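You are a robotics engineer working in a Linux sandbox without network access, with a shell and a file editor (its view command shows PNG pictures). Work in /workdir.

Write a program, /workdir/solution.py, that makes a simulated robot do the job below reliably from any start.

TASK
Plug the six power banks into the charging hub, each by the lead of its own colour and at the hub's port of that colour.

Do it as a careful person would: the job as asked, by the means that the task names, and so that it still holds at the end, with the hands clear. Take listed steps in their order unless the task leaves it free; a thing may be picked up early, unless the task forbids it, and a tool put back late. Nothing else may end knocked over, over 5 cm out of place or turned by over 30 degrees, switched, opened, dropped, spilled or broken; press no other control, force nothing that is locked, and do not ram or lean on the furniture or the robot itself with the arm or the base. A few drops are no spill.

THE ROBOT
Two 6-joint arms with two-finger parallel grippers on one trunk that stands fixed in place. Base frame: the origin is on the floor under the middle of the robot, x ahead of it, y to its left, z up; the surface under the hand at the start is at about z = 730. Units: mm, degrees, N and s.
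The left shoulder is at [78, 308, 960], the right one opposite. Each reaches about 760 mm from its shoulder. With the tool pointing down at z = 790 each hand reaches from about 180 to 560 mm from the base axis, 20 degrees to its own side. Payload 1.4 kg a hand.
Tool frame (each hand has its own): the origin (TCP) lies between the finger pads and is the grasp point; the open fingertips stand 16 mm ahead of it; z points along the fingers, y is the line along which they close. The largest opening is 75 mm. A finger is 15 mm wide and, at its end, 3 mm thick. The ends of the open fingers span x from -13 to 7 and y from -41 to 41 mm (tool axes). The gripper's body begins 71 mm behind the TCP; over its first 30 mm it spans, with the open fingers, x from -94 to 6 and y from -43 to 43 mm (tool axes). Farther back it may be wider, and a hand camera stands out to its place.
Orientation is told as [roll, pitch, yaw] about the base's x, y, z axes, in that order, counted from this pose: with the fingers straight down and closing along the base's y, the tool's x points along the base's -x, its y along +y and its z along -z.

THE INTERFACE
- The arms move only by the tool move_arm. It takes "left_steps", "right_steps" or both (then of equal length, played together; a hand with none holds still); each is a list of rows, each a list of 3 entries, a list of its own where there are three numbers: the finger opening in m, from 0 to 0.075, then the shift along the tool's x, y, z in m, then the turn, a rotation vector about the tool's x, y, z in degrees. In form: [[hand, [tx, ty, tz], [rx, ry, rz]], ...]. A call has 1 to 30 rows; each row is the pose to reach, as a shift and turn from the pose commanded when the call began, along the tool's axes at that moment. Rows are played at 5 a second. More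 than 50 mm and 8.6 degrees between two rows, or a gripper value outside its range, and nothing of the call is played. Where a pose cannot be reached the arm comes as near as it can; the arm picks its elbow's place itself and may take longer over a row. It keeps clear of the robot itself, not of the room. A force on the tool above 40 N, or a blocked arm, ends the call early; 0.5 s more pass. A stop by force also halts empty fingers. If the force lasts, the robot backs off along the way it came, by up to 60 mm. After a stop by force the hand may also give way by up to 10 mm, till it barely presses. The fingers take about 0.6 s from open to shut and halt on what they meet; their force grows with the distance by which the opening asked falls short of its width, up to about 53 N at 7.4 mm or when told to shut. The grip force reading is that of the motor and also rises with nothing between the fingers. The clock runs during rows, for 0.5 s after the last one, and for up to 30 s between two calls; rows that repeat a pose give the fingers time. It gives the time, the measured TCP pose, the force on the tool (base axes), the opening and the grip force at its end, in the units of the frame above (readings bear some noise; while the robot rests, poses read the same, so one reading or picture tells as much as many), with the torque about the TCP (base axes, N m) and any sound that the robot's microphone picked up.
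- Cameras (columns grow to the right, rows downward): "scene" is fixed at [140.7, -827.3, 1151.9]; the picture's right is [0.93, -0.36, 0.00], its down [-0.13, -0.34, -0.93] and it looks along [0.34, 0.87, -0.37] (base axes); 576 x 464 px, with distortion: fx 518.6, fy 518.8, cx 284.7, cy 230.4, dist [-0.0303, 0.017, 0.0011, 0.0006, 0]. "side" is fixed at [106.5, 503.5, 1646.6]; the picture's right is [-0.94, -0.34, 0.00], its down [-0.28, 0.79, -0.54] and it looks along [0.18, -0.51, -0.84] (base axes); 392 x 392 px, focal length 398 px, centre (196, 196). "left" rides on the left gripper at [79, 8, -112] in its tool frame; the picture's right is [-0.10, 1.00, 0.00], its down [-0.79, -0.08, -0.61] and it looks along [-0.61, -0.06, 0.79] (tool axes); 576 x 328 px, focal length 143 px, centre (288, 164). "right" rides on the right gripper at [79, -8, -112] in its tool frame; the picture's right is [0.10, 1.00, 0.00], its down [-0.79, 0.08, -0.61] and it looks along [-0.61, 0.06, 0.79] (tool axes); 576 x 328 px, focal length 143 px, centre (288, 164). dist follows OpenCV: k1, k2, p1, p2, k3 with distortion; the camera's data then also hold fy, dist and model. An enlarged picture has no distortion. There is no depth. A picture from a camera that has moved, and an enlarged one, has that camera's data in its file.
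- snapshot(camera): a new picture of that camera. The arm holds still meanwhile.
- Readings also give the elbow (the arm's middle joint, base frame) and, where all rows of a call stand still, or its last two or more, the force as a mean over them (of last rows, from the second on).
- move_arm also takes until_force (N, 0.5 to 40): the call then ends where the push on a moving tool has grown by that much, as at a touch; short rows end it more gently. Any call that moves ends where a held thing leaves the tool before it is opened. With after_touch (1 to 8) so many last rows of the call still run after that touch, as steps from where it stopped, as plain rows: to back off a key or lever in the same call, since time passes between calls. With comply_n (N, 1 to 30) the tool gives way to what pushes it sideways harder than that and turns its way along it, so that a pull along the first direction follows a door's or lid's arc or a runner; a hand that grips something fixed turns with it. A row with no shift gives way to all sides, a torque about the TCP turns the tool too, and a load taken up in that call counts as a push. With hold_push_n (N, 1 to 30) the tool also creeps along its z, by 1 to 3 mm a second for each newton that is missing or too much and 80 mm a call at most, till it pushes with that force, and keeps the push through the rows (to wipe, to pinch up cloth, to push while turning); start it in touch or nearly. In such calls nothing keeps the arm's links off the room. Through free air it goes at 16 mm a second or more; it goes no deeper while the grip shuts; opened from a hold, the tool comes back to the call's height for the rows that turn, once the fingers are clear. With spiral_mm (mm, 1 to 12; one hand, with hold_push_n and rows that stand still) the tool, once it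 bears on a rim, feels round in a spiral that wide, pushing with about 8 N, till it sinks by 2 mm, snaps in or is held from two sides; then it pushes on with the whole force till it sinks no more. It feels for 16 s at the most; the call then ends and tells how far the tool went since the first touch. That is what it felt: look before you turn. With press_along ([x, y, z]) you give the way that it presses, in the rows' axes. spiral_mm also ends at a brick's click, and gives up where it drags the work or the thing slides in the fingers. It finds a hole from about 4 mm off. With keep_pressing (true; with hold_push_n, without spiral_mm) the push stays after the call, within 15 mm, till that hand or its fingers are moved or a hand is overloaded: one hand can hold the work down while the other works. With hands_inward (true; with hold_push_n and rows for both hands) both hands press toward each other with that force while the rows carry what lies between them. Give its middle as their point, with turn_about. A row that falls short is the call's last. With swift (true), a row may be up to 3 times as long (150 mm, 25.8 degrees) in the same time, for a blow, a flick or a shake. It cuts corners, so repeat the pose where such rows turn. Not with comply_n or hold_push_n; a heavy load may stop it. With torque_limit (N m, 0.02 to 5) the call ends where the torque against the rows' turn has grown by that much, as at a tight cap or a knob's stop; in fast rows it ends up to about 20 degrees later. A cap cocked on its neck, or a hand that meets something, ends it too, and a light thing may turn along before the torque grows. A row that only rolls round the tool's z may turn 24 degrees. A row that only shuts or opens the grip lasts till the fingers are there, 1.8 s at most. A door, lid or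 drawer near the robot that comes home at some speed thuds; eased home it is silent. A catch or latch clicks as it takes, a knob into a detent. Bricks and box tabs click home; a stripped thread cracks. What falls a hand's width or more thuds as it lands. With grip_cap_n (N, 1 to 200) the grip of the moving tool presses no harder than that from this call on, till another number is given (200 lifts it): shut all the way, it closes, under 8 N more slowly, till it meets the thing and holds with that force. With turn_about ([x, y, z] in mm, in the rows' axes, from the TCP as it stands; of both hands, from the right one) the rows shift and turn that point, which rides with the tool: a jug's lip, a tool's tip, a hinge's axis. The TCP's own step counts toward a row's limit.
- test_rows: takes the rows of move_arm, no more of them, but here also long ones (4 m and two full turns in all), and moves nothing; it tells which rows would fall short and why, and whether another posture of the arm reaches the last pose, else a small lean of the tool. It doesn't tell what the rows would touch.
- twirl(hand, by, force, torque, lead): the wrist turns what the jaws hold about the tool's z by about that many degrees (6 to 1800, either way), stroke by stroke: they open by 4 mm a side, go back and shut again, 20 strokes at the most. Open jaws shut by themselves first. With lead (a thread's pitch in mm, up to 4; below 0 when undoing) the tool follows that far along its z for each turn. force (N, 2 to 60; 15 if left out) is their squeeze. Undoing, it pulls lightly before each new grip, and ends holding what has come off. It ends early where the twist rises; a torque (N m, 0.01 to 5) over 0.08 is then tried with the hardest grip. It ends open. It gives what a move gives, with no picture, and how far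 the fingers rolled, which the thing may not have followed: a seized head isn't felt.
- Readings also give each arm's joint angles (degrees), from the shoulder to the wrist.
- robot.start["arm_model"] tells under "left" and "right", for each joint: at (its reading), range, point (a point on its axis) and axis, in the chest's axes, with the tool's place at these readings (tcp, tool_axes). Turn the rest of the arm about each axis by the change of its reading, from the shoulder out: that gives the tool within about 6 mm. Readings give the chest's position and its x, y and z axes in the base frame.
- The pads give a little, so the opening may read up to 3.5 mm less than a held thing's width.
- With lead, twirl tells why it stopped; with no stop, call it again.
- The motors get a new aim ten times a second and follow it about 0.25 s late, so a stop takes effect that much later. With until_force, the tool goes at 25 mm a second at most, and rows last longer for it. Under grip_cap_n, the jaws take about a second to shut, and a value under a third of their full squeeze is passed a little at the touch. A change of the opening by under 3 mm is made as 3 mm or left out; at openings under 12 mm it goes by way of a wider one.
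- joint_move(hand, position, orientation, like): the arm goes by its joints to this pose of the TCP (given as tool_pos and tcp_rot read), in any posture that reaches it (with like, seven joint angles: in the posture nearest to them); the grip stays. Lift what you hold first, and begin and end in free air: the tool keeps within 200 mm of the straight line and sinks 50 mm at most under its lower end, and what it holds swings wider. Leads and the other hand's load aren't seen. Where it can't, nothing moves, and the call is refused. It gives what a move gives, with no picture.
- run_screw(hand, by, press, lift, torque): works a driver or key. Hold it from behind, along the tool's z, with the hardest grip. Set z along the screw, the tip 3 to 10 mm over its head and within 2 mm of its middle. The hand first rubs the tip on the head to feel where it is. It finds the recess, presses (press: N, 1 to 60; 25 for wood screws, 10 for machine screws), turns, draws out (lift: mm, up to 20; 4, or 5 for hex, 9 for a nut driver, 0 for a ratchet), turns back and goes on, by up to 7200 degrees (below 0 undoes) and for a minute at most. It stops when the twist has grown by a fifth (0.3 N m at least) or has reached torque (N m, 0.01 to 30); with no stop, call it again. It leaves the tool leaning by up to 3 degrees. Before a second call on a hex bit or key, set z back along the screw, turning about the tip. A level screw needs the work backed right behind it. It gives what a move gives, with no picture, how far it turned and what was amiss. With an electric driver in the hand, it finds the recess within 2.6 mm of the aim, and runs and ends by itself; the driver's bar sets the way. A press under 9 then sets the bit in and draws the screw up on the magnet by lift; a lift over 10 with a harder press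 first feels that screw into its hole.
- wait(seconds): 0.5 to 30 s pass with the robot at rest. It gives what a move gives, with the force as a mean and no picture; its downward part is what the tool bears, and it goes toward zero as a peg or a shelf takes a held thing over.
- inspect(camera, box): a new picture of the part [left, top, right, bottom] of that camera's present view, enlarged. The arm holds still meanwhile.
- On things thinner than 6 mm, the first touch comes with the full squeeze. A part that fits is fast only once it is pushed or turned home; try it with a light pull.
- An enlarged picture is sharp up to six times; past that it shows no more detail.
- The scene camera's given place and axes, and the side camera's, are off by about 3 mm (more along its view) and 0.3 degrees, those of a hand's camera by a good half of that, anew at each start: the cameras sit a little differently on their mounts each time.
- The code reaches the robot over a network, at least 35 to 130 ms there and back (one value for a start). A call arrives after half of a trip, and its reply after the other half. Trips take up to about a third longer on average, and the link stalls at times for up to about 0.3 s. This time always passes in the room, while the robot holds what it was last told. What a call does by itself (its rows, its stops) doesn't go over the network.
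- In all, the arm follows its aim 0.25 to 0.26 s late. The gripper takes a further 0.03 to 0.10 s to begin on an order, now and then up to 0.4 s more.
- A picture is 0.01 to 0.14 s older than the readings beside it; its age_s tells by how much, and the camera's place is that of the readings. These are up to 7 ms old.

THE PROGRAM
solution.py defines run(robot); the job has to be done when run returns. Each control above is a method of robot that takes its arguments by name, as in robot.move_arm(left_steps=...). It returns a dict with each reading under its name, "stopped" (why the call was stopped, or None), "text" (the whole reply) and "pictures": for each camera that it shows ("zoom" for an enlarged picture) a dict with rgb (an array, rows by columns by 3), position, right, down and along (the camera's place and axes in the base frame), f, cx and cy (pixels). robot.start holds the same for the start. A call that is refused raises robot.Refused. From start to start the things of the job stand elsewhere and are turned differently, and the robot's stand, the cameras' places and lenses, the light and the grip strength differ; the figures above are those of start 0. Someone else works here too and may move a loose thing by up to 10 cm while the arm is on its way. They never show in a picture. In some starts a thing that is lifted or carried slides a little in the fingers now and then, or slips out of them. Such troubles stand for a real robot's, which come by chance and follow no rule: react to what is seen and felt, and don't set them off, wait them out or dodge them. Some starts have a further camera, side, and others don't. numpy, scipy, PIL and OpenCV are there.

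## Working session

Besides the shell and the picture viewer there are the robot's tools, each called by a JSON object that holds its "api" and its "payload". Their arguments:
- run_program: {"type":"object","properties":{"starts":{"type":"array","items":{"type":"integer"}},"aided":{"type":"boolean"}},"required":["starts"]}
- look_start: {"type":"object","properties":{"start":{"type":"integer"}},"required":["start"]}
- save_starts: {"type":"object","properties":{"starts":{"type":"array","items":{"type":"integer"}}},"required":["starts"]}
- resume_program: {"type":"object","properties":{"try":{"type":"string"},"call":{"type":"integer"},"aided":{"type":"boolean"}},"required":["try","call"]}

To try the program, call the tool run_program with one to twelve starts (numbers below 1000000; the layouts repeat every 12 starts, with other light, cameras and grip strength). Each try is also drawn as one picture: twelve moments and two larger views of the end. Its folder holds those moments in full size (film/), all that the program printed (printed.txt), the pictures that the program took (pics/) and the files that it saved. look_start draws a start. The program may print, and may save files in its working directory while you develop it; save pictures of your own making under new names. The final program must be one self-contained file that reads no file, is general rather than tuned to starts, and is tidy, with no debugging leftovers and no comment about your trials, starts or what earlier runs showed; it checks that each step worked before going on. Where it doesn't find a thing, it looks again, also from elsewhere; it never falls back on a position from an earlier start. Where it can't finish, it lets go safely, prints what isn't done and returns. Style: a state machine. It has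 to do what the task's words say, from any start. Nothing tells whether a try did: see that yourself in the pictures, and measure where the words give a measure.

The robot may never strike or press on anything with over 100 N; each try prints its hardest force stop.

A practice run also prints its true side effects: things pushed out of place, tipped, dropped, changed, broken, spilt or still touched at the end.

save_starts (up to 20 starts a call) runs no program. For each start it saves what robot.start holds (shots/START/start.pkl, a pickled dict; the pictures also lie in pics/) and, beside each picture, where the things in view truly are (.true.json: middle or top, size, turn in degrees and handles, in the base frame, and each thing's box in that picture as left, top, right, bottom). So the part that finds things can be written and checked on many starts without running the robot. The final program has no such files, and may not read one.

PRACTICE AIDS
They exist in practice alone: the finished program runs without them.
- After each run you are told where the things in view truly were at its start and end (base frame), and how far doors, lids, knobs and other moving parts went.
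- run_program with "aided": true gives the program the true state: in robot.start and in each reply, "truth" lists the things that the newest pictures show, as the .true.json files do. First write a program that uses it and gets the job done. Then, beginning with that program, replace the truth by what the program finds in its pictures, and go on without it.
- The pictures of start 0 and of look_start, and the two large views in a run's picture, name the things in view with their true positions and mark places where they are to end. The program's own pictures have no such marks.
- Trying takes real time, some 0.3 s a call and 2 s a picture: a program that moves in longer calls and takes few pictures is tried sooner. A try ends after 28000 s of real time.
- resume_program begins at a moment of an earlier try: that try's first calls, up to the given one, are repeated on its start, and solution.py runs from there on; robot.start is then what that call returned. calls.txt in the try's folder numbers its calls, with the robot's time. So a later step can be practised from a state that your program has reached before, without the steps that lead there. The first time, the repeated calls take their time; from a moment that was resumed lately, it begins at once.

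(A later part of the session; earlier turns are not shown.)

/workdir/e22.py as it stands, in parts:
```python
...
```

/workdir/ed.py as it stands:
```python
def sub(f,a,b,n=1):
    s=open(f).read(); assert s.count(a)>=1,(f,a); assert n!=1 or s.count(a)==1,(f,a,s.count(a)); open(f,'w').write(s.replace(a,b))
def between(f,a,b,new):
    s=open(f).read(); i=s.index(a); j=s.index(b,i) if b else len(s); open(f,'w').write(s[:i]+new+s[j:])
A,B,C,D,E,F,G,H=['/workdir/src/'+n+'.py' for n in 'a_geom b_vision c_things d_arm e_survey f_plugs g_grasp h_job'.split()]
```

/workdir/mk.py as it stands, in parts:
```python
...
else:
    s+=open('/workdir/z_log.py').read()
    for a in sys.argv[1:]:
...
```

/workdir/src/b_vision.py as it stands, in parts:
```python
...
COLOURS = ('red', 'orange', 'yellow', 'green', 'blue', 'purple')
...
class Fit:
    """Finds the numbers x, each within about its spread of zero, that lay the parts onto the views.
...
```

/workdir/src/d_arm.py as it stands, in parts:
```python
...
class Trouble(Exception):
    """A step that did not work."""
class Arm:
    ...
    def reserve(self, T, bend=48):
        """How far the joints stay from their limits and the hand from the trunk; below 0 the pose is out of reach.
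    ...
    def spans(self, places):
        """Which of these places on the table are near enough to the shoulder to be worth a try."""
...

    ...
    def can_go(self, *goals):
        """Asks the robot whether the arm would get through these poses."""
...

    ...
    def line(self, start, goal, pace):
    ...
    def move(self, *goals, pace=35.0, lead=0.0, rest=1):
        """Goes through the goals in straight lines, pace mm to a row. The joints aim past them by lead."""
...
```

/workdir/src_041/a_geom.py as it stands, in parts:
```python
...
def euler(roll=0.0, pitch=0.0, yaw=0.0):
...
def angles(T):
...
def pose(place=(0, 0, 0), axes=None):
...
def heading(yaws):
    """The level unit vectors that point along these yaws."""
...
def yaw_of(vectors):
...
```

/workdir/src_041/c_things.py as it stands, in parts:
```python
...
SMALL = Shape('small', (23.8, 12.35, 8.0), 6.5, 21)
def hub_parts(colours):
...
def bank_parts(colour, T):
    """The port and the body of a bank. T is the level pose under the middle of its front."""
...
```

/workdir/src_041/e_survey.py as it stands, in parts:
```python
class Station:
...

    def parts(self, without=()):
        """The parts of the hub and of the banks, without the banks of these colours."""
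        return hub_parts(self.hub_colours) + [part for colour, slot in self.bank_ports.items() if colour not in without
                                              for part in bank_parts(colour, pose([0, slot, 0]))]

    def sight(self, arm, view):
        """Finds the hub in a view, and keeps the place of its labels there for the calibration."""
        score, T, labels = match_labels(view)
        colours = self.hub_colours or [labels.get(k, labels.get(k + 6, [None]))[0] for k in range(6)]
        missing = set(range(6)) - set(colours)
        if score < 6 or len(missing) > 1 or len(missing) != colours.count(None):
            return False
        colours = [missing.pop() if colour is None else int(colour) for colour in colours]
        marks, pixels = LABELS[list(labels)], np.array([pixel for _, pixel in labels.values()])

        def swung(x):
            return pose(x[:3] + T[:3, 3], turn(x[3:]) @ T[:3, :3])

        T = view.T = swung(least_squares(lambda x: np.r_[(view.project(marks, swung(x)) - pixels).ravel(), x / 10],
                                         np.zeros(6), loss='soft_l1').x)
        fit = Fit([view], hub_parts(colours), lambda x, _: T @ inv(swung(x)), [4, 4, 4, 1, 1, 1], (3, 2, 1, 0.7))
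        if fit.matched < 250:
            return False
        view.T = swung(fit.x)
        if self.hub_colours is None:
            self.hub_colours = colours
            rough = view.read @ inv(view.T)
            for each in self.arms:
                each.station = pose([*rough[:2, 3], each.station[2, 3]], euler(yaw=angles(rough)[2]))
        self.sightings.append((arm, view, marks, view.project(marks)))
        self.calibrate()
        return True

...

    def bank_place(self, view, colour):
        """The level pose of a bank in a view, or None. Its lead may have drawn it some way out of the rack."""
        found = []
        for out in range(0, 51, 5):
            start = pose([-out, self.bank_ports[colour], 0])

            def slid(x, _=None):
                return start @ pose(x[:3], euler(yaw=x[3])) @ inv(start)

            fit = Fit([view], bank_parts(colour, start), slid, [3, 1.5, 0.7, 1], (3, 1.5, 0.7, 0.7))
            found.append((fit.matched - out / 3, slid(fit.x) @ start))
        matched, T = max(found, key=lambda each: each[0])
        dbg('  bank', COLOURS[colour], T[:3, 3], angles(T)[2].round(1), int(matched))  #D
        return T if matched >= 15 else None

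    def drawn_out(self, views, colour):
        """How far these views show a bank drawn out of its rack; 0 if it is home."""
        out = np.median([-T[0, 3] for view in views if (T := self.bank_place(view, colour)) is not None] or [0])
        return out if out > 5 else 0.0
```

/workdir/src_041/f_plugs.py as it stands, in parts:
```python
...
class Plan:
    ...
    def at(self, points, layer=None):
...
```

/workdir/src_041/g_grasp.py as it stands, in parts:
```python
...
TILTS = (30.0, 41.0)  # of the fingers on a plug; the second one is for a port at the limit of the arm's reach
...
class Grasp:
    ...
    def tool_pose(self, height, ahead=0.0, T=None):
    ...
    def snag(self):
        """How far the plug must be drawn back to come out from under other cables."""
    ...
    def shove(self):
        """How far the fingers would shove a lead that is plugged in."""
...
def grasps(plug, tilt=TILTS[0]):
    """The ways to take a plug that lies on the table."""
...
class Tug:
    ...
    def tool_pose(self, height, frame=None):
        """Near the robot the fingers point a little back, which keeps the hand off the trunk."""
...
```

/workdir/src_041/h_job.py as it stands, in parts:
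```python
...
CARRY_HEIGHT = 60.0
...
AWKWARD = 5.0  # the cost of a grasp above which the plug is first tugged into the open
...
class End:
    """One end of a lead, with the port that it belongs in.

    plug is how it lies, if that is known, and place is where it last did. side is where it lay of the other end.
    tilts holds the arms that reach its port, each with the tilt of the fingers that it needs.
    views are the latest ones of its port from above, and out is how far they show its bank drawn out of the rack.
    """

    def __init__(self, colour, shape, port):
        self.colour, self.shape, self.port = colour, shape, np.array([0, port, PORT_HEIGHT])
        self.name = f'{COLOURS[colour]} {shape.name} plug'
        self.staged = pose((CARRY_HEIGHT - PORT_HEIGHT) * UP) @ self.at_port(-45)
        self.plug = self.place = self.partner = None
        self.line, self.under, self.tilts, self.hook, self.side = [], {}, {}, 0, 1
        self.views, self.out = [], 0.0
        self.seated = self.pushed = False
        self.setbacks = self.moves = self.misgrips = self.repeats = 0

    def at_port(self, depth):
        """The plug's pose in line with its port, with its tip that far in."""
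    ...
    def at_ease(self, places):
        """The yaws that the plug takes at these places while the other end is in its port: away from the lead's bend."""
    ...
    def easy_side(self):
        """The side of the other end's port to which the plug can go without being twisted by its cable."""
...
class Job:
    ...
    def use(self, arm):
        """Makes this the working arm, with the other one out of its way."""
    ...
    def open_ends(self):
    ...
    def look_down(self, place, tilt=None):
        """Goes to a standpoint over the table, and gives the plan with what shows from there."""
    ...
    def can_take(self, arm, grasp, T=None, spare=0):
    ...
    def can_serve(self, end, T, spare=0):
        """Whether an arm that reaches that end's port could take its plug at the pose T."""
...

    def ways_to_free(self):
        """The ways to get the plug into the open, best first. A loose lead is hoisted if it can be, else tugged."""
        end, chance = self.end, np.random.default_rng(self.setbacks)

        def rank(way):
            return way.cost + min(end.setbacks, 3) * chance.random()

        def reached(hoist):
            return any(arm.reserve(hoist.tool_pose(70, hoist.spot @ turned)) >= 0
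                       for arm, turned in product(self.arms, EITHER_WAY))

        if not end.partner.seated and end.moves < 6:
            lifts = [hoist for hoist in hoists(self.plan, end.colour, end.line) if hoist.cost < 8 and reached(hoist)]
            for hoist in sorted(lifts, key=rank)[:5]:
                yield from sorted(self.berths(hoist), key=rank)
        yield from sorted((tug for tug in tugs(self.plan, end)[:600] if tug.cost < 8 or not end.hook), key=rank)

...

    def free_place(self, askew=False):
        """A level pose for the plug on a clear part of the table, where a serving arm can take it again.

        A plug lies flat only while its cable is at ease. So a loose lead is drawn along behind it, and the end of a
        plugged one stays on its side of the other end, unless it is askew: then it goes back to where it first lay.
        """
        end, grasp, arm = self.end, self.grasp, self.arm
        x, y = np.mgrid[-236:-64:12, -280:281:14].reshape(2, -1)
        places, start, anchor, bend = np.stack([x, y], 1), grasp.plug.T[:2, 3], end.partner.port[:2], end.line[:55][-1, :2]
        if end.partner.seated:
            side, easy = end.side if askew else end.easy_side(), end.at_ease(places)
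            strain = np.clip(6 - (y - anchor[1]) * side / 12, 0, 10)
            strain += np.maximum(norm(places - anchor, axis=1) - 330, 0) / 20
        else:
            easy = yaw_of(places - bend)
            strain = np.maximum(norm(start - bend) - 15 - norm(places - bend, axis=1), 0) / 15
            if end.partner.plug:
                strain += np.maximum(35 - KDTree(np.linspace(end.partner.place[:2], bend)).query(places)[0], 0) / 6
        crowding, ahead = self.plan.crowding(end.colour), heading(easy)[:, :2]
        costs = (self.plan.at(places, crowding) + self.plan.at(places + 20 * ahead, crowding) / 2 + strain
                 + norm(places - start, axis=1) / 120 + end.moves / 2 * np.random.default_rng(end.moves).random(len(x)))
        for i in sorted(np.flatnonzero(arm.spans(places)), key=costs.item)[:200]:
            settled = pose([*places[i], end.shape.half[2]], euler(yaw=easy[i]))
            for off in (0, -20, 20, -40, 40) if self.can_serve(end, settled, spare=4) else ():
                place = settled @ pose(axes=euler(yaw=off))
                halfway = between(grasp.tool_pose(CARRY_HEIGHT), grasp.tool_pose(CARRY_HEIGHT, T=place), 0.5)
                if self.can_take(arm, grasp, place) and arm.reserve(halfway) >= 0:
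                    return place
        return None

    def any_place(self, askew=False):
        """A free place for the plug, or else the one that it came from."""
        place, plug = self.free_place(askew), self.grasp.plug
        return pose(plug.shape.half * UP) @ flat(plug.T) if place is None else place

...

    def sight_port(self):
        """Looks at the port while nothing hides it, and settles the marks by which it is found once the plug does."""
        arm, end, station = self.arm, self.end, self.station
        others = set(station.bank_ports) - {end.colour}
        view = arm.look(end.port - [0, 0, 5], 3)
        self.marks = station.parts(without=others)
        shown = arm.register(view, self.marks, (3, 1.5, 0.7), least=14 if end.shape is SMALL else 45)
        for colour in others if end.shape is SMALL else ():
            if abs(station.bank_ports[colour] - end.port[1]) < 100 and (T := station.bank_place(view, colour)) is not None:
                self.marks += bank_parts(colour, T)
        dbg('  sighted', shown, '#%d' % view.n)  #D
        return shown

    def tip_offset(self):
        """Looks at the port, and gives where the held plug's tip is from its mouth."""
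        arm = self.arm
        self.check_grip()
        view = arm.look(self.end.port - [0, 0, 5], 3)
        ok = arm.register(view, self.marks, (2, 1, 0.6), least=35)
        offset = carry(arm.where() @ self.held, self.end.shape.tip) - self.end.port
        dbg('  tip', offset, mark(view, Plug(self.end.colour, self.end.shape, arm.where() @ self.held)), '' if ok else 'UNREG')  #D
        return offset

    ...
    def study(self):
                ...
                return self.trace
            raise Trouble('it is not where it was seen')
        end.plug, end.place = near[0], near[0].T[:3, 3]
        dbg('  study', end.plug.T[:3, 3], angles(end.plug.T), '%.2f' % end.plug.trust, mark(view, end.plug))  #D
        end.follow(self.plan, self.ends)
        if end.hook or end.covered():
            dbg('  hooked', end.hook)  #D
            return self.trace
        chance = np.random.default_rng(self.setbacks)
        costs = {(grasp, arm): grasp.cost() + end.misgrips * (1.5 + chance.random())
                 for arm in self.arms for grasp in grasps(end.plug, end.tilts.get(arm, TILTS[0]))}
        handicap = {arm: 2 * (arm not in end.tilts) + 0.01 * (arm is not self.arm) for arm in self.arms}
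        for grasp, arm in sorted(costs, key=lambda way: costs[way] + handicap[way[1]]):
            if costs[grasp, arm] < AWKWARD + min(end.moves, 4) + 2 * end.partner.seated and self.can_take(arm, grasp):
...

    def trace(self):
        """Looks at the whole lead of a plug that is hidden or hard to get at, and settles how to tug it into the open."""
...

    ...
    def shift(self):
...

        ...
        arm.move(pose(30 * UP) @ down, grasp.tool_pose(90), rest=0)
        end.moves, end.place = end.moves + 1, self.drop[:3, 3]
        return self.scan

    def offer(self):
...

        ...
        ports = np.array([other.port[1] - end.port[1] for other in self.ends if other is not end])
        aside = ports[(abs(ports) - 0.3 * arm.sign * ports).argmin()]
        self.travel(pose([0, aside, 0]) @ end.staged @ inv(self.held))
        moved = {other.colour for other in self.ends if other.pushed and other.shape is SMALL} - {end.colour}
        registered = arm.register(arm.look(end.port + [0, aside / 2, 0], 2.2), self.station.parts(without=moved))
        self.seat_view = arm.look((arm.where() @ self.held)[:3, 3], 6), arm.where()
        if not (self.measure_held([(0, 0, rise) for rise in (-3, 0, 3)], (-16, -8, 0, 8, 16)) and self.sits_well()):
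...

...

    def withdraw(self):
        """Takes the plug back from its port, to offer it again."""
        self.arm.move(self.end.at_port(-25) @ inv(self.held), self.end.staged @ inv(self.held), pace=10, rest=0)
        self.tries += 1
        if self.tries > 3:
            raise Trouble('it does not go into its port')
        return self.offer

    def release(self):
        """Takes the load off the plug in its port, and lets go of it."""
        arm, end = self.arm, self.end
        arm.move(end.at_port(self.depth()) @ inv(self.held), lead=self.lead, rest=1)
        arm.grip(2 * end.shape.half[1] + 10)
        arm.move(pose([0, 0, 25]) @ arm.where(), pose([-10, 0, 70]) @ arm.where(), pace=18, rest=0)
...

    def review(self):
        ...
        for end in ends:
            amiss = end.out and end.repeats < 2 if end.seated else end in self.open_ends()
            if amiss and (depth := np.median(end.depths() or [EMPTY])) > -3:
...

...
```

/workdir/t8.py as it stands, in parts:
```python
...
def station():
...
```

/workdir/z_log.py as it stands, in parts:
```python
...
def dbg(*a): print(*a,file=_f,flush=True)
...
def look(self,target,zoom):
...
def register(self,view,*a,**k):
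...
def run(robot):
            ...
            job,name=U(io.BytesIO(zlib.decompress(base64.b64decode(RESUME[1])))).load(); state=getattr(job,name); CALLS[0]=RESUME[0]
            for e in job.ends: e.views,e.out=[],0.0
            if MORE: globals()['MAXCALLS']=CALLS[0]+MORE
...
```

```bash
cd /workdir; cat > ed42.py <<'EOF'
from ed import *
between(E,'    def parts(self','    def sight(self','''    def parts(self, outs=None):
        """The parts of the hub and of the banks. outs tells for a bank's colour how far it is out of its rack."""
        return hub_parts(self.hub_colours) + [part for colour, slot in self.bank_ports.items() for part
                                              in bank_parts(colour, pose([-(outs or {}).get(colour, 0), slot, 0]))]

''')
between(E,'    def bank_place(',None,'''    def drawn_out(self, views, colour):
        """How far these views show a bank drawn out of its rack, which a pull on its lead does."""
        def fitted(view, out):
            start = pose([-out, self.bank_ports[colour], 0])
            fit = Fit([view], bank_parts(colour, start), lambda x, _: start @ pose(x[:3], euler(yaw=x[3])) @ inv(start),
                      [3, 1.5, 0.7, 1], (3, 1.5, 0.7, 0.7))
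            return fit.matched - out / 3, out - fit.x[0]

        found = [max(fitted(view, out) for out in range(0, 51, 5)) for view in views]
        dbg('  bank', COLOURS[colour], np.array(found).ravel())  #D
        out = np.median([out for matched, out in found if matched >= 15] or [0])
        return out if out > 3 else 0.0
''')
between(H,'    def sight_port(','    def tip_offset(','''    def sight_port(self):
        """Looks at the port, and settles the marks by which it is found: the hub, and the banks where they are now."""
        arm, end = self.arm, self.end
        view = arm.look(end.port - [0, 0, 5], 3)
        arm.register(view, self.station.parts(), (3, 1.5, 0.7), least=35)
        self.marks = self.station.parts({other.colour: self.station.drawn_out([view], other.colour) for other in self.ends
                                         if other.shape is SMALL and other.pushed and 0 < norm(other.port - end.port) < 100})
        shown = arm.register(view, self.marks, (2, 1, 0.6), least=35)
        dbg('  sighted', shown, '#%d' % view.n)  #D
        return shown

''')
sub(H,'''        moved = {other.colour for other in self.ends if other.pushed and other.shape is SMALL} - {end.colour}
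        registered = arm.register(arm.look(end.port + [0, aside / 2, 0], 2.2), self.station.parts(without=moved))
''','''        registered = arm.register(arm.look(end.port + [0, aside / 2, 0], 2.2), self.station.parts())
''')
sub(H,'0.3 * arm.sign * ports','0.35 * arm.sign * ports')
between(H,'    def withdraw(','    def release(','''    def withdraw(self):
        """Takes the plug back from its port, to offer it again. An arm that has to stretch soon leaves it to the other."""
        arm, end = self.arm, self.end
        arm.move(end.at_port(-25) @ inv(self.held), end.staged @ inv(self.held), pace=10, rest=0)
        self.tries += 1
        stretched = end.tilts[arm] > min(end.tilts.values())
        if self.tries < (2 if stretched else 4):
            return self.offer
        if stretched:
            del end.tilts[arm]
        raise Trouble('it does not go into its port')

''')
between(H,'    def free_place(','    def any_place(','''    def way_down(self, settled):
        """A pose near that one in which the working arm can lay the plug down, or None."""
        arm, grasp = self.arm, self.grasp
        for off in (0, -20, 20, -40, 40):
            place = settled @ pose(axes=euler(yaw=off))
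            halfway = between(grasp.tool_pose(CARRY_HEIGHT), grasp.tool_pose(CARRY_HEIGHT, T=place), 0.5)
            if self.can_take(arm, grasp, place) and arm.reserve(halfway) >= 0:
                return place
        return None

    def free_place(self, askew=False):
        """A level pose for the plug on a new and clear part of the table, where a serving arm can take it again.

        A plug lies flat only while its cable is at ease. So a loose lead is drawn along behind it, and the end of a
        plugged one stays on its side of the other end, unless it is askew: then it goes back to where it first lay.
        Near the other end it is apt to spring farther round, and should be within reach even so.
        """
        end = self.end
        x, y = np.mgrid[-236:-64:12, -280:281:14].reshape(2, -1)
        places, start, anchor = np.stack([x, y], 1), self.grasp.plug.T[:2, 3], end.partner.port[:2]
        if end.partner.seated:
            side, easy, span = end.side if askew else end.easy_side(), end.at_ease(places), norm(places - anchor, axis=1)
            strain = np.clip(6 - (y - anchor[1]) * side / 12, 0, 10) + np.maximum(span - 330, 0) / 20
            spring = np.interp(span, [270, 310], [28, 6]) * np.sign(y - anchor[1])
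        else:
            bend = end.line[:55][-1, :2]
            easy, spring = yaw_of(places - bend), 0 * x
            strain = np.maximum(norm(start - bend) - 15 - norm(places - bend, axis=1), 0) / 15
            if end.partner.plug:
                strain += np.maximum(35 - KDTree(np.linspace(end.partner.place[:2], bend)).query(places)[0], 0) / 6
        crowding, ahead = self.plan.crowding(end.colour), heading(easy)[:, :2]
        costs = (self.plan.at(places, crowding) + self.plan.at(places + 20 * ahead, crowding) / 2 + strain
                 + norm(places - start, axis=1) / 120
                 + sum(np.clip(3 - norm(places - tried[:2], axis=1) / 25, 0, 2) for _, tried in end.shifted))
        least, found = np.inf, None
        for i in sorted(np.flatnonzero(self.arm.spans(places)), key=costs.item)[:250]:
            settled = pose([*places[i], end.shape.half[2]], euler(yaw=easy[i]))
            if costs[i] < least and self.can_serve(end, settled, spare=4):
                cost = costs[i] + 3 * (not self.can_serve(end, settled @ pose(axes=euler(yaw=spring[i]))))
                if cost < least and (place := self.way_down(settled)) is not None:
                    least, found = cost, place
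        return found

''')
sub(H,'''        self.views, self.out = [], 0.0
        self.seated''','''        self.shifted, self.views, self.out = [], [], 0.0
        self.seated''')
sub(H,'''    tilts holds the arms that reach its port, each with the tilt of the fingers that it needs.
''','''    tilts holds the arms that reach its port, each with the tilt of the fingers that it needs.
    shifted holds the arm and the place for each time that it has been laid down.
''')
sub(H,'''        end.moves, end.place = end.moves + 1, self.drop[:3, 3]
''','''        end.moves, end.place = end.moves + 1, self.drop[:3, 3]
        end.shifted.append((arm, end.place))
''')
between(H,'''        chance = np.random.default_rng(self.setbacks)
        costs = {(grasp''','    def trace(self','''        barren = set()
        for grasp, arm in self.ways_to_take():
            if (arm, grasp.firm) in barren:
                continue
            if arm not in end.tilts:
                for place in (-220, y / 3, 170), (-100, y / 3, 170):
                    self.look_down(place)
            if self.use(arm).can_go(*(grasp.tool_pose(height, grasp.sweep) for height in (90, 0))):
                self.grasp, direct = grasp, grasp.firm and arm in end.tilts
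                self.drop = None if direct else self.free_place()
                if direct or self.drop is not None:
                    dbg('  grasp', arm.side, 'firm' if grasp.firm else (grasp.spot[:2, 3], angles(grasp.spot)[2].round()), 'tilt %d' % grasp.tilt, 'play %d sweep %d cost %.1f snag %d shove %d' % (grasp.opening - grasp.width + .1, grasp.sweep, grasp.cost(), grasp.snag(), grasp.shove()), '' if self.drop is None else 'drop %s %d' % (self.drop[:2, 3], angles(self.drop)[2]))  #D
                    return self.hover
                barren.add((arm, grasp.firm))
        dbg('  awkward %.1f' % min(grasp.cost() for grasp in grasps(end.plug)), len(barren))  #D
        return self.trace

''')
sub(H,'''    def ways_to_free(self):''','''    def ways_to_take(self):
        """The grasps that are not too awkward, each with its arm, best first. The arms take turns at shifting a plug."""
        end, chance = self.end, np.random.default_rng(self.setbacks)
        costs = {(grasp, arm): grasp.cost() + end.misgrips * (1.5 + chance.random())
                 for arm in self.arms for grasp in grasps(end.plug, end.tilts.get(arm, TILTS[0]))}

        def rank(way):
            grasp, arm = way
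            detour = 2 * (arm not in end.tilts) + 1.5 * sum(arm is other for other, _ in end.shifted)
            return costs[way] + detour * (not (grasp.firm and arm in end.tilts)) + 0.01 * (arm is not self.arm)

        return ((grasp, arm) for grasp, arm in sorted(costs, key=rank)
                if costs[grasp, arm] < AWKWARD + min(end.moves, 4) + 2 * end.partner.seated and self.can_take(arm, grasp))

    def ways_to_free(self):''')
sub('/workdir/z_log.py',"for e in job.ends: e.views,e.out=[],0.0","for e in job.ends: e.views,e.out,e.shifted=[],0.0,getattr(e,'shifted',[])")
EOF
python ed42.py; grep -n "bank_place\|without" src/*; python dry.py
```

```text
src/b_vision.py:50:        """The kind of each pixel, without what shows of the fingers and of these solids."""
src/h_job.py:52:        """The side of the other end's port to which the plug can go without being twisted by its cable."""
src/h_job.py:786:        One that is far in without a snap is let go of and looked at. Any other is drawn out.
{'scan': 15, 'choose': 14, 'study': 10, 'T: it is not where it was seen': 2, 'recover': 13, 'trace': 11, 'pinch': 11, 'T: its cable is not where it w': 9, 'hover': 2, 'descend': 1, 'take': 1, 'lift': 1, 'pull': 2, 'T: its cable slipped out of th': 2}
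```

```bash
cd /workdir; cat > ed43.py <<'EOF'
from ed import *
sub(H,'''            if (arm, grasp.firm) in barren:
                continue
''','''            manner = arm, grasp.tilt, grasp.spot[0, 0] > 0
            if manner in barren:
                continue
''')
sub(H,"barren.add((arm, grasp.firm))","barren.add(manner)")
sub(H,"amiss = end.out and end.repeats < 2 if end.seated else end in self.open_ends()","amiss = end.out > 8 and end.repeats < 2 if end.seated else end in self.open_ends()")
EOF
python ed43.py; python dry.py
python mk.py max=1500
```

```text
{'scan': 15, 'choose': 14, 'study': 10, 'T: it is not where it was seen': 2, 'recover': 13, 'trace': 11, 'pinch': 11, 'T: its cable is not where it w': 9, 'hover': 2, 'descend': 1, 'take': 1, 'lift': 1, 'pull': 2, 'T: its cable slipped out of th': 2}
```

{"api": "run_program", "payload": {"starts": [26,36,37,38,39,40]}}

```text
start 26: the program ran to its end; ended at 1871 s after 1501 calls; force stops 0; side effects: none; picture: runs/042_start26/film.png
truly, at the start (base frame, mm): orange lead middle [251.0, 190.0, 732.0]; orange large plug middle [371.0, 160.0, 734.0], turned -93.0 degrees; orange small plug middle [374.0, 204.0, 734.0], turned -93.0 degrees; red lead middle [350.0, 86.0, 732.0]; red large plug middle [458.0, 147.0, 734.0], turned -71.0 degrees; red small plug middle [473.0, 106.0, 734.0], turned -71.0 degrees; blue lead middle [317.0, -45.0, 733.0]; blue large plug middle [438.0, -20.0, 735.0], turned -63.0 degrees; blue small plug middle [422.0, 23.0, 735.0], turned -70.0 degrees; yellow lead middle [381.0, -15.0, 733.0]; yellow large plug middle [504.0, 2.0, 734.0], turned -91.0 degrees; yellow small plug middle [502.0, -42.0, 734.0], turned -91.0 degrees; purple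 lead middle [287.0, -131.0, 733.0]; purple large plug middle [387.0, -205.0, 734.0], turned -119.0 degrees; purple small plug middle [405.0, -165.0, 734.0], turned -116.0 degrees; green lead middle [308.0, -302.0, 732.0]
truly, at the end (base frame, mm): orange lead middle [410.0, -211.0, 745.0]; orange large plug middle [518.0, -140.0, 764.0], turned -90.0 degrees; orange small plug middle [517.0, -270.0, 764.0], turned -90.0 degrees; red lead middle [433.0, 91.0, 747.0]; red large plug middle [518.0, -32.0, 764.0], turned -90.0 degrees; red small plug middle [517.0, 215.0, 764.0], turned -90.0 degrees; blue lead middle [410.0, 18.0, 748.0]; blue large plug middle [517.0, 4.0, 764.0], turned 90.0 degrees; blue small plug middle [428.0, -109.0, 739.0], turned -3.0 degrees; yellow lead middle [323.0, -196.0, 736.0]; yellow large plug middle [384.0, -79.0, 734.0], turned -28.0 degrees; yellow small plug middle [400.0, -116.0, 735.0], turned -30.0 degrees; purple lead middle [429.0, -184.0, 744.0]; purple large plug middle [517.0, -68.0, 764.0], turned -90.0 degrees; purple small plug middle [516.0, -315.0, 764.0], turned -90.0 degrees; green lead middle [409.0, 98.0, 746.0]
blue large plug: it is not where it was seen
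blue small plug: it is not where it was seen
blue small plug: it is not where it was seen
blue small plug: it is not where it was seen
blue small plug: it is not where it was seen
yellow large plug: it is not where it was seen
yellow large plug: its cable is not where it was seen
yellow large plug: its cable is not where it was seen
yellow small plug: the fingers shut to 15 mm on it
yellow small plug: its cable is not where it was seen
yellow small plug: its cable is not where it was seen
yellow large plug: it is not where it was seen
blue small plug: it is not where it was seen
yellow small plug: its cable is not where it was seen
blue small plug: it is not where it was seen
yellow large plug: the fingers shut to 0 mm on its cable
blue small plug: a finger came down on it

start 36: the program ran to its end; ended at 977 s after 725 calls; force stops 0; side effects: none; picture: runs/042_start36/film.png
truly, at the start (base frame, mm): orange lead middle [355.0, 100.0, 732.0]; orange large plug middle [474.0, 134.0, 734.0], turned -64.0 degrees; orange small plug middle [454.0, 173.0, 734.0], turned -64.0 degrees; red lead middle [349.0, 65.0, 732.0]; red large plug middle [472.0, 86.0, 734.0], turned -91.0 degrees; red small plug middle [471.0, 42.0, 734.0], turned -91.0 degrees; blue lead middle [361.0, 6.0, 732.0]; blue large plug middle [473.0, -47.0, 734.0], turned -105.0 degrees; blue small plug middle [484.0, -5.0, 734.0], turned -105.0 degrees; yellow lead middle [329.0, -140.0, 732.0]; yellow large plug middle [453.0, -140.0, 734.0], turned -100.0 degrees; yellow small plug middle [445.0, -183.0, 734.0], turned -100.0 degrees; purple lead middle [292.0, -216.0, 732.0]; purple large plug middle [400.0, -277.0, 734.0], turned -109.0 degrees; purple small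 plug middle [414.0, -236.0, 734.0], turned -109.0 degrees; green lead middle [317.0, -361.0, 732.0]
truly, at the end (base frame, mm): orange lead middle [428.0, -273.0, 751.0]; orange large plug middle [518.0, -190.0, 764.0], turned -90.0 degrees; orange small plug middle [517.0, -319.0, 764.0], turned 89.0 degrees; red lead middle [433.0, 39.0, 745.0]; red large plug middle [518.0, -82.0, 764.0], turned -90.0 degrees; red small plug middle [518.0, 165.0, 764.0], turned -89.0 degrees; blue lead middle [429.0, -162.0, 746.0]; blue large plug middle [518.0, -46.0, 764.0], turned -90.0 degrees; blue small plug middle [518.0, -274.0, 764.0], turned -91.0 degrees; yellow lead middle [428.0, -41.0, 747.0]; yellow large plug middle [518.0, -154.0, 764.0], turned -90.0 degrees; yellow small plug middle [518.0, 75.0, 764.0], turned -90.0 degrees; purple lead middle [433.0, -239.0, 748.0]; purple large plug middle [518.0, -118.0, 764.0], turned -90.0 degrees; purple small plug middle [517.0, -364.0, 764.0], turned -92.0 degrees; green lead middle [408.0, 51.0, 747.0]
red large plug: the fingers shut to 0 mm on its cable
blue small plug: the fingers shut to 0 mm on its cable
orange large plug: the left arm was stopped: stopped in row 29 (left hand): the held thing left the tool; the commanded pose is now the measured one
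All six banks are plugged into the hub.

start 37: the program ran to its end; ended at 901 s after 680 calls; force stops 0; side effects: none; picture: runs/042_start37/film.png
truly, at the start (base frame, mm): orange lead middle [297.0, 267.0, 733.0]; orange large plug middle [415.0, 303.0, 734.0], turned -70.0 degrees; orange small plug middle [397.0, 340.0, 734.0], turned -62.0 degrees; red lead middle [343.0, 228.0, 733.0]; red large plug middle [471.0, 245.0, 734.0], turned -92.0 degrees; red small plug middle [458.0, 201.0, 734.0], turned -86.0 degrees; blue lead middle [347.0, 136.0, 732.0]; blue large plug middle [455.0, 75.0, 734.0], turned -109.0 degrees; blue small plug middle [469.0, 117.0, 734.0], turned -109.0 degrees; yellow lead middle [372.0, 26.0, 732.0]; yellow large plug middle [495.0, 11.0, 734.0], turned -107.0 degrees; yellow small plug middle [482.0, -31.0, 734.0], turned -107.0 degrees; purple lead middle [321.0, -157.0, 732.0]; purple large plug middle [444.0, -140.0, 734.0], turned -72.0 degrees; purple small plug middle [430.0, -98.0, 734.0], turned -72.0 degrees; green lead middle [270.0, -236.0, 732.0]
truly, at the end (base frame, mm): orange lead middle [409.0, -104.0, 747.0]; orange large plug middle [517.0, -40.0, 764.0], turned -90.0 degrees; orange small plug middle [517.0, -171.0, 764.0], turned -90.0 degrees; red lead middle [435.0, 191.0, 745.0]; red large plug middle [517.0, 68.0, 764.0], turned -90.0 degrees; red small plug middle [518.0, 314.0, 764.0], turned -89.0 degrees; blue lead middle [429.0, -11.0, 744.0]; blue large plug middle [517.0, 104.0, 764.0], turned -89.0 degrees; blue small plug middle [518.0, -124.0, 764.0], turned -91.0 degrees; yellow lead middle [427.0, 111.0, 746.0]; yellow large plug middle [518.0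, -4.0, 764.0], turned -90.0 degrees; yellow small plug middle [518.0, 225.0, 764.0], turned -89.0 degrees; purple lead middle [435.0, -91.0, 749.0]; purple large plug middle [517.0, 32.0, 764.0], turned -90.0 degrees; purple small plug middle [518.0, -215.0, 764.0], turned -91.0 degrees; green lead middle [414.0, 213.0, 759.0]
All six banks are plugged into the hub.

start 38: the program ran to its end; ended at 858 s after 633 calls; force stops 0; side effects: none; picture: runs/042_start38/film.png
truly, at the start (base frame, mm): orange lead middle [251.0, 190.0, 732.0]; orange large plug middle [371.0, 160.0, 734.0], turned -93.0 degrees; orange small plug middle [374.0, 204.0, 734.0], turned -93.0 degrees; red lead middle [350.0, 86.0, 732.0]; red large plug middle [458.0, 147.0, 734.0], turned -71.0 degrees; red small plug middle [473.0, 106.0, 734.0], turned -71.0 degrees; blue lead middle [317.0, -45.0, 733.0]; blue large plug middle [438.0, -20.0, 735.0], turned -63.0 degrees; blue small plug middle [422.0, 23.0, 735.0], turned -70.0 degrees; yellow lead middle [381.0, -15.0, 733.0]; yellow large plug middle [504.0, 2.0, 734.0], turned -91.0 degrees; yellow small plug middle [502.0, -42.0, 734.0], turned -91.0 degrees; purple lead middle [287.0, -131.0, 733.0]; purple large plug middle [387.0, -205.0, 734.0], turned -119.0 degrees; purple small plug middle [405.0, -165.0, 734.0], turned -116.0 degrees; green lead middle [308.0, -302.0, 732.0]
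truly, at the end (base frame, mm): orange lead middle [410.0, -203.0, 746.0]; orange large plug middle [518.0, -140.0, 764.0], turned -90.0 degrees; orange small plug middle [518.0, -270.0, 764.0], turned -90.0 degrees; red lead middle [431.0, 89.0, 746.0]; red large plug middle [517.0, -32.0, 764.0], turned -91.0 degrees; red small plug middle [517.0, 214.0, 764.0], turned -86.0 degrees; blue lead middle [426.0, -111.0, 746.0]; blue large plug middle [517.0, 4.0, 764.0], turned -90.0 degrees; blue small plug middle [516.0, -225.0, 764.0], turned -91.0 degrees; yellow lead middle [426.0, 10.0, 747.0]; yellow large plug middle [517.0, -104.0, 764.0], turned -91.0 degrees; yellow small plug middle [517.0, 124.0, 764.0], turned -89.0 degrees; purple lead middle [436.0, -191.0, 744.0]; purple large plug middle [518.0, -68.0, 764.0], turned -90.0 degrees; purple small plug middle [518.0, -314.0, 764.0], turned -90.0 degrees; green lead middle [408.0, 100.0, 747.0]
All six banks are plugged into the hub.

start 39: the program ran to its end; ended at 1121 s after 819 calls; force stops 1, the hardest at 40 N; side effects: none; picture: runs/042_start39/film.png
truly, at the start (base frame, mm): orange lead middle [291.0, 216.0, 732.0]; orange large plug middle [412.0, 243.0, 734.0], turned -67.0 degrees; orange small plug middle [394.0, 284.0, 734.0], turned -67.0 degrees; red lead middle [358.0, 222.0, 734.0]; red large plug middle [483.0, 196.0, 734.0], turned -129.0 degrees; red small plug middle [455.0, 162.0, 734.0], turned -129.0 degrees; blue lead middle [380.0, 39.0, 732.0]; blue large plug middle [504.0, 32.0, 734.0], turned -83.0 degrees; blue small plug middle [498.0, 76.0, 734.0], turned -83.0 degrees; yellow lead middle [373.0, -64.0, 732.0]; yellow large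 plug middle [486.0, -12.0, 734.0], turned -75.0 degrees; yellow small plug middle [497.0, -54.0, 734.0], turned -75.0 degrees; purple lead middle [313.0, -164.0, 734.0]; purple large plug middle [440.0, -161.0, 735.0], turned -77.0 degrees; purple small plug middle [422.0, -107.0, 734.0], turned -81.0 degrees; green lead middle [353.0, -189.0, 733.0]
truly, at the end (base frame, mm): orange lead middle [414.0, -137.0, 747.0]; orange large plug middle [517.0, -90.0, 764.0], turned -90.0 degrees; orange small plug middle [518.0, -219.0, 764.0], turned -91.0 degrees; red lead middle [434.0, 143.0, 749.0]; red large plug middle [517.0, 18.0, 764.0], turned -91.0 degrees; red small plug middle [517.0, 265.0, 764.0], turned -89.0 degrees; blue lead middle [391.0, -67.0, 742.0]; blue large plug middle [517.0, 54.0, 764.0], turned -90.0 degrees; blue small plug middle [445.0, -176.0, 740.0], turned -89.0 degrees; yellow lead middle [423.0, 61.0, 745.0]; yellow large plug middle [518.0, -54.0, 764.0], turned -90.0 degrees; yellow small plug middle [518.0, 175.0, 764.0], turned -89.0 degrees; purple lead middle [433.0, -141.0, 744.0]; purple large plug middle [518.0, -18.0, 764.0], turned -90.0 degrees; purple small plug middle [518.0, -264.0, 764.0], turned -92.0 degrees; green lead middle [412.0, 164.0, 748.0]
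green large plug: the right arm was stopped: stopped in row 5 (right hand): the force on the tool passed its limit at 40 N (the readings are from after the stop); the commanded pose is now the measured one
All six banks are plugged into the hub.

start 40: the program ran to its end; ended at 1014 s after 789 calls; force stops 0; side effects: none; picture: runs/042_start40/film.png
truly, at the start (base frame, mm): orange lead middle [296.0, 288.0, 732.0]; orange large plug middle [400.0, 220.0, 734.0], turned -113.0 degrees; orange small plug middle [417.0, 261.0, 734.0], turned -113.0 degrees; red lead middle [271.0, 121.0, 732.0]; red large plug middle [393.0, 144.0, 734.0], turned -90.0 degrees; red small plug middle [393.0, 100.0, 734.0], turned -90.0 degrees; blue lead middle [382.0, 77.0, 734.0]; blue large plug middle [499.0, 113.0, 734.0], turned -62.0 degrees; blue small plug middle [479.0, 152.0, 734.0], turned -62.0 degrees; yellow lead middle [357.0, 9.0, 732.0]; yellow large plug middle [478.0, -16.0, 734.0], turned -112.0 degrees; yellow small plug middle [462.0, -56.0, 734.0], turned -112.0 degrees; purple lead middle [334.0, -215.0, 732.0]; purple large plug middle [449.0, -183.0, 734.0], turned -69.0 degrees; purple small plug middle [436.0, -139.0, 734.0], turned -59.0 degrees; green lead middle [286.0, -306.0, 732.0]
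truly, at the end (base frame, mm): orange lead middle [410.0, -153.0, 746.0]; orange large plug middle [517.0, -90.0, 764.0], turned -90.0 degrees; orange small plug middle [517.0, -220.0, 764.0], turned -90.0 degrees; red lead middle [433.0, 142.0, 747.0]; red large plug middle [517.0, 18.0, 764.0], turned -90.0 degrees; red small plug middle [518.0, 264.0, 764.0], turned -89.0 degrees; blue lead middle [434.0, -59.0, 745.0]; blue large plug middle [518.0, 54.0, 764.0], turned -90.0 degrees; blue small plug middle [517.0, -175.0, 764.0], turned -91.0 degrees; yellow lead middle [471.0, 46.0, 759.0]; yellow large plug middle [518.0, -54.0, 764.0], turned -90.0 degrees; yellow small plug middle [517.0, 174.0, 764.0], turned -86.0 degrees; purple lead middle [436.0, -143.0, 747.0]; purple large plug middle [518.0, -18.0, 764.0], turned -90.0 degrees; purple small plug middle [517.0, -265.0, 764.0], turned -90.0 degrees; green lead middle [408.0, 152.0, 747.0]
All six banks are plugged into the hub.
```

```bash
cd /workdir; python e20.py 042_start39; python e20.py 042_start26; grep "^review" runs/042_start39/out.txt | cut -c1-600
```

```text
== 42_start39

ypbrgo
@36 yS (-33,-54,14) t1.35#17 R firm sn17 drop ly2x0.84#22 g11.2
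@62 yL (-45,-11,4) t1.61#25 R firm ly2x0.75#28 g14.6 go3 !snap F22>9.5
@97 yS (-91,90,61) t1.25#39 L firm ly2x0.86#42 g11.2 go2 !snap F21>7.0
pbrgo
@143 pL trace HOIST R src(-90,-162) at(-314,-189) to(-310,-180) c0.7 h222 y15>14#58 p3.2
@165 pL (-87,-157,16) t1.16#62 R firm ly3x0.93#66 g15.0 go2 !snap F22>8.7
@199 pS (-66,-94,-55) t1.38#76 R firm ly2x0.84#79 g11.2 go1 !snap F21>7.1
brgo
@243 bS trace HOIST R src(-32,75) at(-244,37) to(-330,40) c1.3 h222 y10>-29#94 p3.1
@262 bS (-120,-19,-26) t1.28#98 R firm ly2x0.84#101 g11.2 go2 !snap F21>7.4
@294 bL (-104,-69,65) t1.34#111 awk15.4
@297 bL trace R src(-104,-69) at(-143,-174) by(-111,-30) c-0.0#113 p3.1
@313 bL (-237,-112,91) t1.43#117 R firm co1.0 ly2x0.90#120 g14.6 go2 F22>0.7 BAD
@352 bL (-223,-93,98) t1.31#132 R firm co1.0 ly2x0.90#135 g14.6 go1 !snap F22>8.2
rgo
@396 rS (-74,162,-39) t1.21#150 awk7.3
@400 rS trace HOIST L src(-74,162) at(-266,244) to(-310,240) c1.5 h214 y-11>-14#152 p2.6
@418 rL (-85,236,-38) t1.48#156 L firm ly2x0.91#159 g14.8 go1 !snap F22>8.0 F22>8.1
@450 rS (-86,126,40) t1.45#169 L firm co5.0 ly2x0.92#172 g11.2 go1 !snap F21>6.4
go
@495 gL trace HOIST R src(-70,-220) at(-277,-308) to(-290,-280) c3.5 h214 y-7>59#187 !force T:the right arm was stopped: stopp
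go
@523 gS trace HOIST R src(-65,-249) at(-276,-319) to(-290,-280) c2.8 h222 y20>59#197 p3.1
@541 gS (-113,-105,45) t1.27#201 awk10.7
@544 gS trace HOIST R src(-113,-105) at(-274,-273) to(-290,-280) c2.4 h222 y81>59#203 p2.7
@562 gL trace HOIST R src(-171,-98) at(-292,-285) to(-290,-160) c4.2 h222 y53>59#207 p3.2
@581 gL (-173,36,43) t1.27#211 L firm sn22 ly2x0.83#214 g14.6 go2 !snap F22>8.2 F22>8.0
@617 gS (-108,-8,-37) t1.16#225 hook22
@620 gS trace L src(-108,-8) at(-197,78) by(0,145) c-1.5#227 p2.6
@636 gS (-162,88,-66) t1.34#231 L firm sn20 ly2x0.76#234 g11.2 go1 !snap F21>7.3
@667 oL (-116,276,19) t1.33#243 L firm sw10 co3.4 ly4x0.91#248 g14.6 go1 !snap F22>9.1
@703 oS (-147,253,79) t1.37#257 L firm drop ly2x0.83#262 g11.2
@727 oS (-226,162,84) t1.41#265 R firm ly2x0.86#268 g11.2 go4 !snap F21>7.7
review pS0.0 oS0.0 bS- oL-0.4 yL-1.0 pL0.1 rL-0.4 bL-0.2 gL0.1 yS0.5 gS1.0 rS0.3
> finish  @817 1118s
real 1117s cpu 106s calls 819 sim 1121
== 42_start26

pbyrog
@36 pL (-143,-155,-30) t1.25#17 R firm ly2x0.88#20 g14.7 go1 !snap F22>8.1 F22>8.3
@69 pS (-115,-118,-78) t1.23#30 L firm drop ly2x0.81#35 g11.2
@95 pS (-112,-97,-82) t1.31#38 R at-6/0 co3.0 drop ly2x0.91#41 g11.4
@115 pS (-82,-168,-61) t1.40#44 R firm ly2x0.86#47 g11.2 go3 !snap F21>6.8
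byrog
@163 bS trace HOIST L src(-108,74) at(-301,-43) to(-310,60) c2.4 h230 y49>0#64 p3.2
@201 bL lost#76 T:it is not where it was seen 
byrog
@222 bL (-99,7,-6) t0.91#85 awk10.5
@225 bL trace HOIST R src(-99,7) at(-281,47) to(-290,-80) c3.9 h190 y-179>45#87 p2.7
@303 bL (-156,68,178) t1.33#91 R at6/180 co3.0 drop ly2x0.71#94 g14.9
@323 bL (-162,-25,-139) t1.31#97 L firm ly3x0.60#101 g14.7 go1 !snap F22>9.2
@356 bS (-180,121,154) t0.95#110 R firm sw30 co3.2 ly6x0.41#117 T:it is not where it was seen 
@381 bS (-174,123,158) t0.91#120 R at6/180 co4.5 drop ly1x0.44#122 T:it is not where it was seen 
@392 bS lost#125
@395 bS trace R src(-185,123) at(-109,94) by(-0,-100) c3.2#131 p2.8
@421 bS (-165,39,167) t1.17#135 R at6/180 co3.0 drop ly2x0.16#138 T:it is not where it was seen 
@437 bS (-169,19,-160) t1.50#141 R at6/180 co3.0 sn7 drop ly6x0.72#148 g6.9
@467 bS lost#152 T:it is not where it was seen 
rybog
@488 rL (-72,197,20) t1.57#161 L firm ly3x0.91#165 g14.7 go4 !snap F22>9.4
@527 rS (-46,102,36) t1.43#177 hook43
@530 rS trace
@534 rS (-46,102,36) t1.50#181 L firm ly2x0.89#184 g11.2 go3 !snap F21>6.9
ybog
@582 yL lost#201 T:it is not where it was seen 
ybog
@603 yL lost#210
@606 yL trace HOIST R src(-319,56) at(-177,-5) to(-250,100) c9.8 h126 y-106>-59#216 T:its cable is not where it was se
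ybog
@640 yL lost#226
@643 yL trace HOIST R src(-319,44) at(-172,-11) to(-250,80) c8.8 h310 y-100>-59#232 T:its cable is not where it was se
gybo
@678 gL (-98,-244,-7) t1.35#242 R firm co1.9 sn10 ly2x0.88#245 g14.8 go1 !snap F22>8.1 F22>8.4
@711 gS (-105,-258,-67) t1.50#255 R firm drop ly2x0.89#260 g11.2
@735 gS (-184,-161,-79) t1.47#263 L firm ly2x0.83#266 g11.2 go4 !snap F21>7.3
oyb
@786 oL (-160,211,-4) t1.51#284 L firm drop ly2x0.91#289 g14.7
@810 oL (-172,198,-8) t1.48#292 R firm ly2x0.91#295 g14.8 go4 !snap F22>9.1
@848 oS (-152,236,77) t1.47#307 hook44
@851 oS trace R src(-152,236) at(-207,30) by(-38,-140) c5.9#309 p3.0
@868 oS (-216,85,82) t1.47#313 R firm ly2x0.89#316 g11.3 go2 !snap F21>6.9
yb
@916 yL (-140,-40,39) t1.05#333 R firm ly2x0.93#336 g15.5 go1 F22>-0.4 BAD
@956 yS (-145,-36,36) t1.00#348 L firm co3.8 ly3x0.53#352 g15.3 T:the fingers shut to 15 mm on it 
yb
@1005 yS lost#369
@1008 yS trace HOIST L src(-354,-135) at(-208,-76) to(-310,20) c7.8 h310 y-54>45#375 T:its cable is not where it was se
yb
@1042 yS lost#385
@1046 yS trace HOIST L src(-354,-135) at(-205,-75) to(-290,-20) c8.3 h134 y-53>59#391 T:its cable is not where it was se
yb
@1080 yL lost#401 T:it is not where it was seen 
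by
@1101 bS (-88,-90,-79) t0.94#410 awk9.4
@1105 bS trace R src(-88,-90) at(-151,48) by(-60,60) c4.4#412 p3.2
@1121 bS (-102,-55,-89) t1.26#416 L firm sw15 co3.8 sh4 drop ly3x0.44#422 T:it is not where it was seen 
yb
@1158 yS lost#431
@1162 yS trace HOIST L src(-354,-135) at(-191,-66) to(-270,-40) c8.6 h294 y-47>59#437 T:its cable is not where it was se
by
@1196 bS (-105,-57,-94) t1.28#447 L firm co5.3 drop ly1x0.44#451 T:it is not where it was seen 
yb
@1227 yS (-218,-83,34) t0.91#460 awk-0.0
@1231 yS trace R src(-218,-83) at(-261,-104) by(95,-164) c-0.4#462 p3.3
review rS0.5 gS1.3 gL0.8 bL0.1 rL0.3 pL0.3 yL-107.5 oL0.1 oS0.8 pS0.5
yb
@1360 yL trace HOIST R src(-156,-172) at(-233,-313) to(-270,-240) c5.0 h246 y-34>59#528 p0.0 T:the fingers shut to 0 mm on its 
by
@1398 bS (-98,-68,-90) t1.05#538 L firm co1.0 drop ly2x0.73#543 g13.3
@1425 bS (-88,-62,-79) t1.08#547 L firm drop ly2x0.86#552 g6.9
@1452 bS (-83,-55,-80) t1.38#556 R at-6/0 co3.4 drop T:a finger came down on it 
yb
@1481 yS (-138,-129,76) t1.06#568 awk11.2
@1484 yS trace HOIST R src(-138,-129) at(-210,-336) to(-270,-220) c4.1 h198 y137>59#570 p2.6
MAXCALLS
real 1710s cpu 244s calls 1501 sim 1871
review pS[-0.2 0.0 1.0] oS[-0.5 -0.2 0.5 0.3 0.0 0.3 0.0] bS[]OUT41 oL[-0.4 -0.4 -0.4 -0.7 -0.7 -0.4 -0.7 1.1 -0.4] yL[-1.0] pL[0.1 -0.2 -0.2 0.1 0.1] rL[-0.4 -0.4 -0.7 -0.4 -0.2 -0.7 -0.7 0.3] bL[-0.2 -1.2 -0.7 0.1] gL[-0.7 0.1 0.3] yS[0.5 0.8 0.3 0.3] gS[1.0 1.0 1.0] rS[0.3 0.0]
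```

View /workdir/runs/042_start39/film.png

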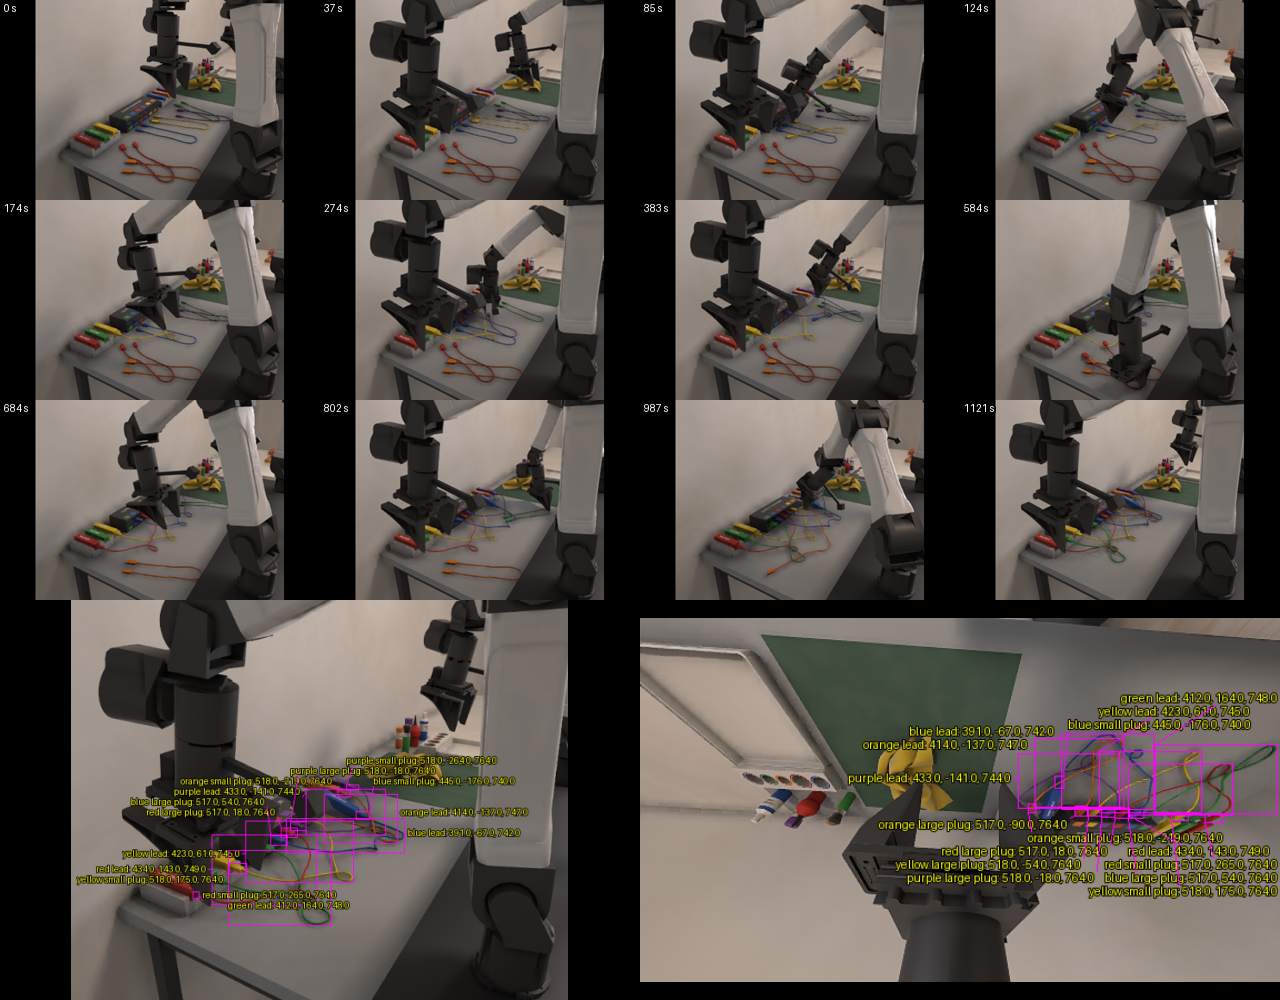

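```bash
cd /workdir; python e22.py 042_start39:108,110,113,115,116,117,128,131,146,147,264,276,278,280,282,284:-60,-150,20:170; grep -n "tug\|pulled" runs/042_start39/out.txt | head -8
```

```text
52:  pulled 3.2
94:  pulled 3.1
120:  tug right [-103.6 -69.2] [-143.3 -173.5] [-111.1 -29.8] cost -0.0 hook 0 [-149.9 -163.0]  #113
122:  pulled 3.1
168:  pulled 2.6
218:  pulled 3.2
227:  pulled 2.6
233:  pulled 3.2
```

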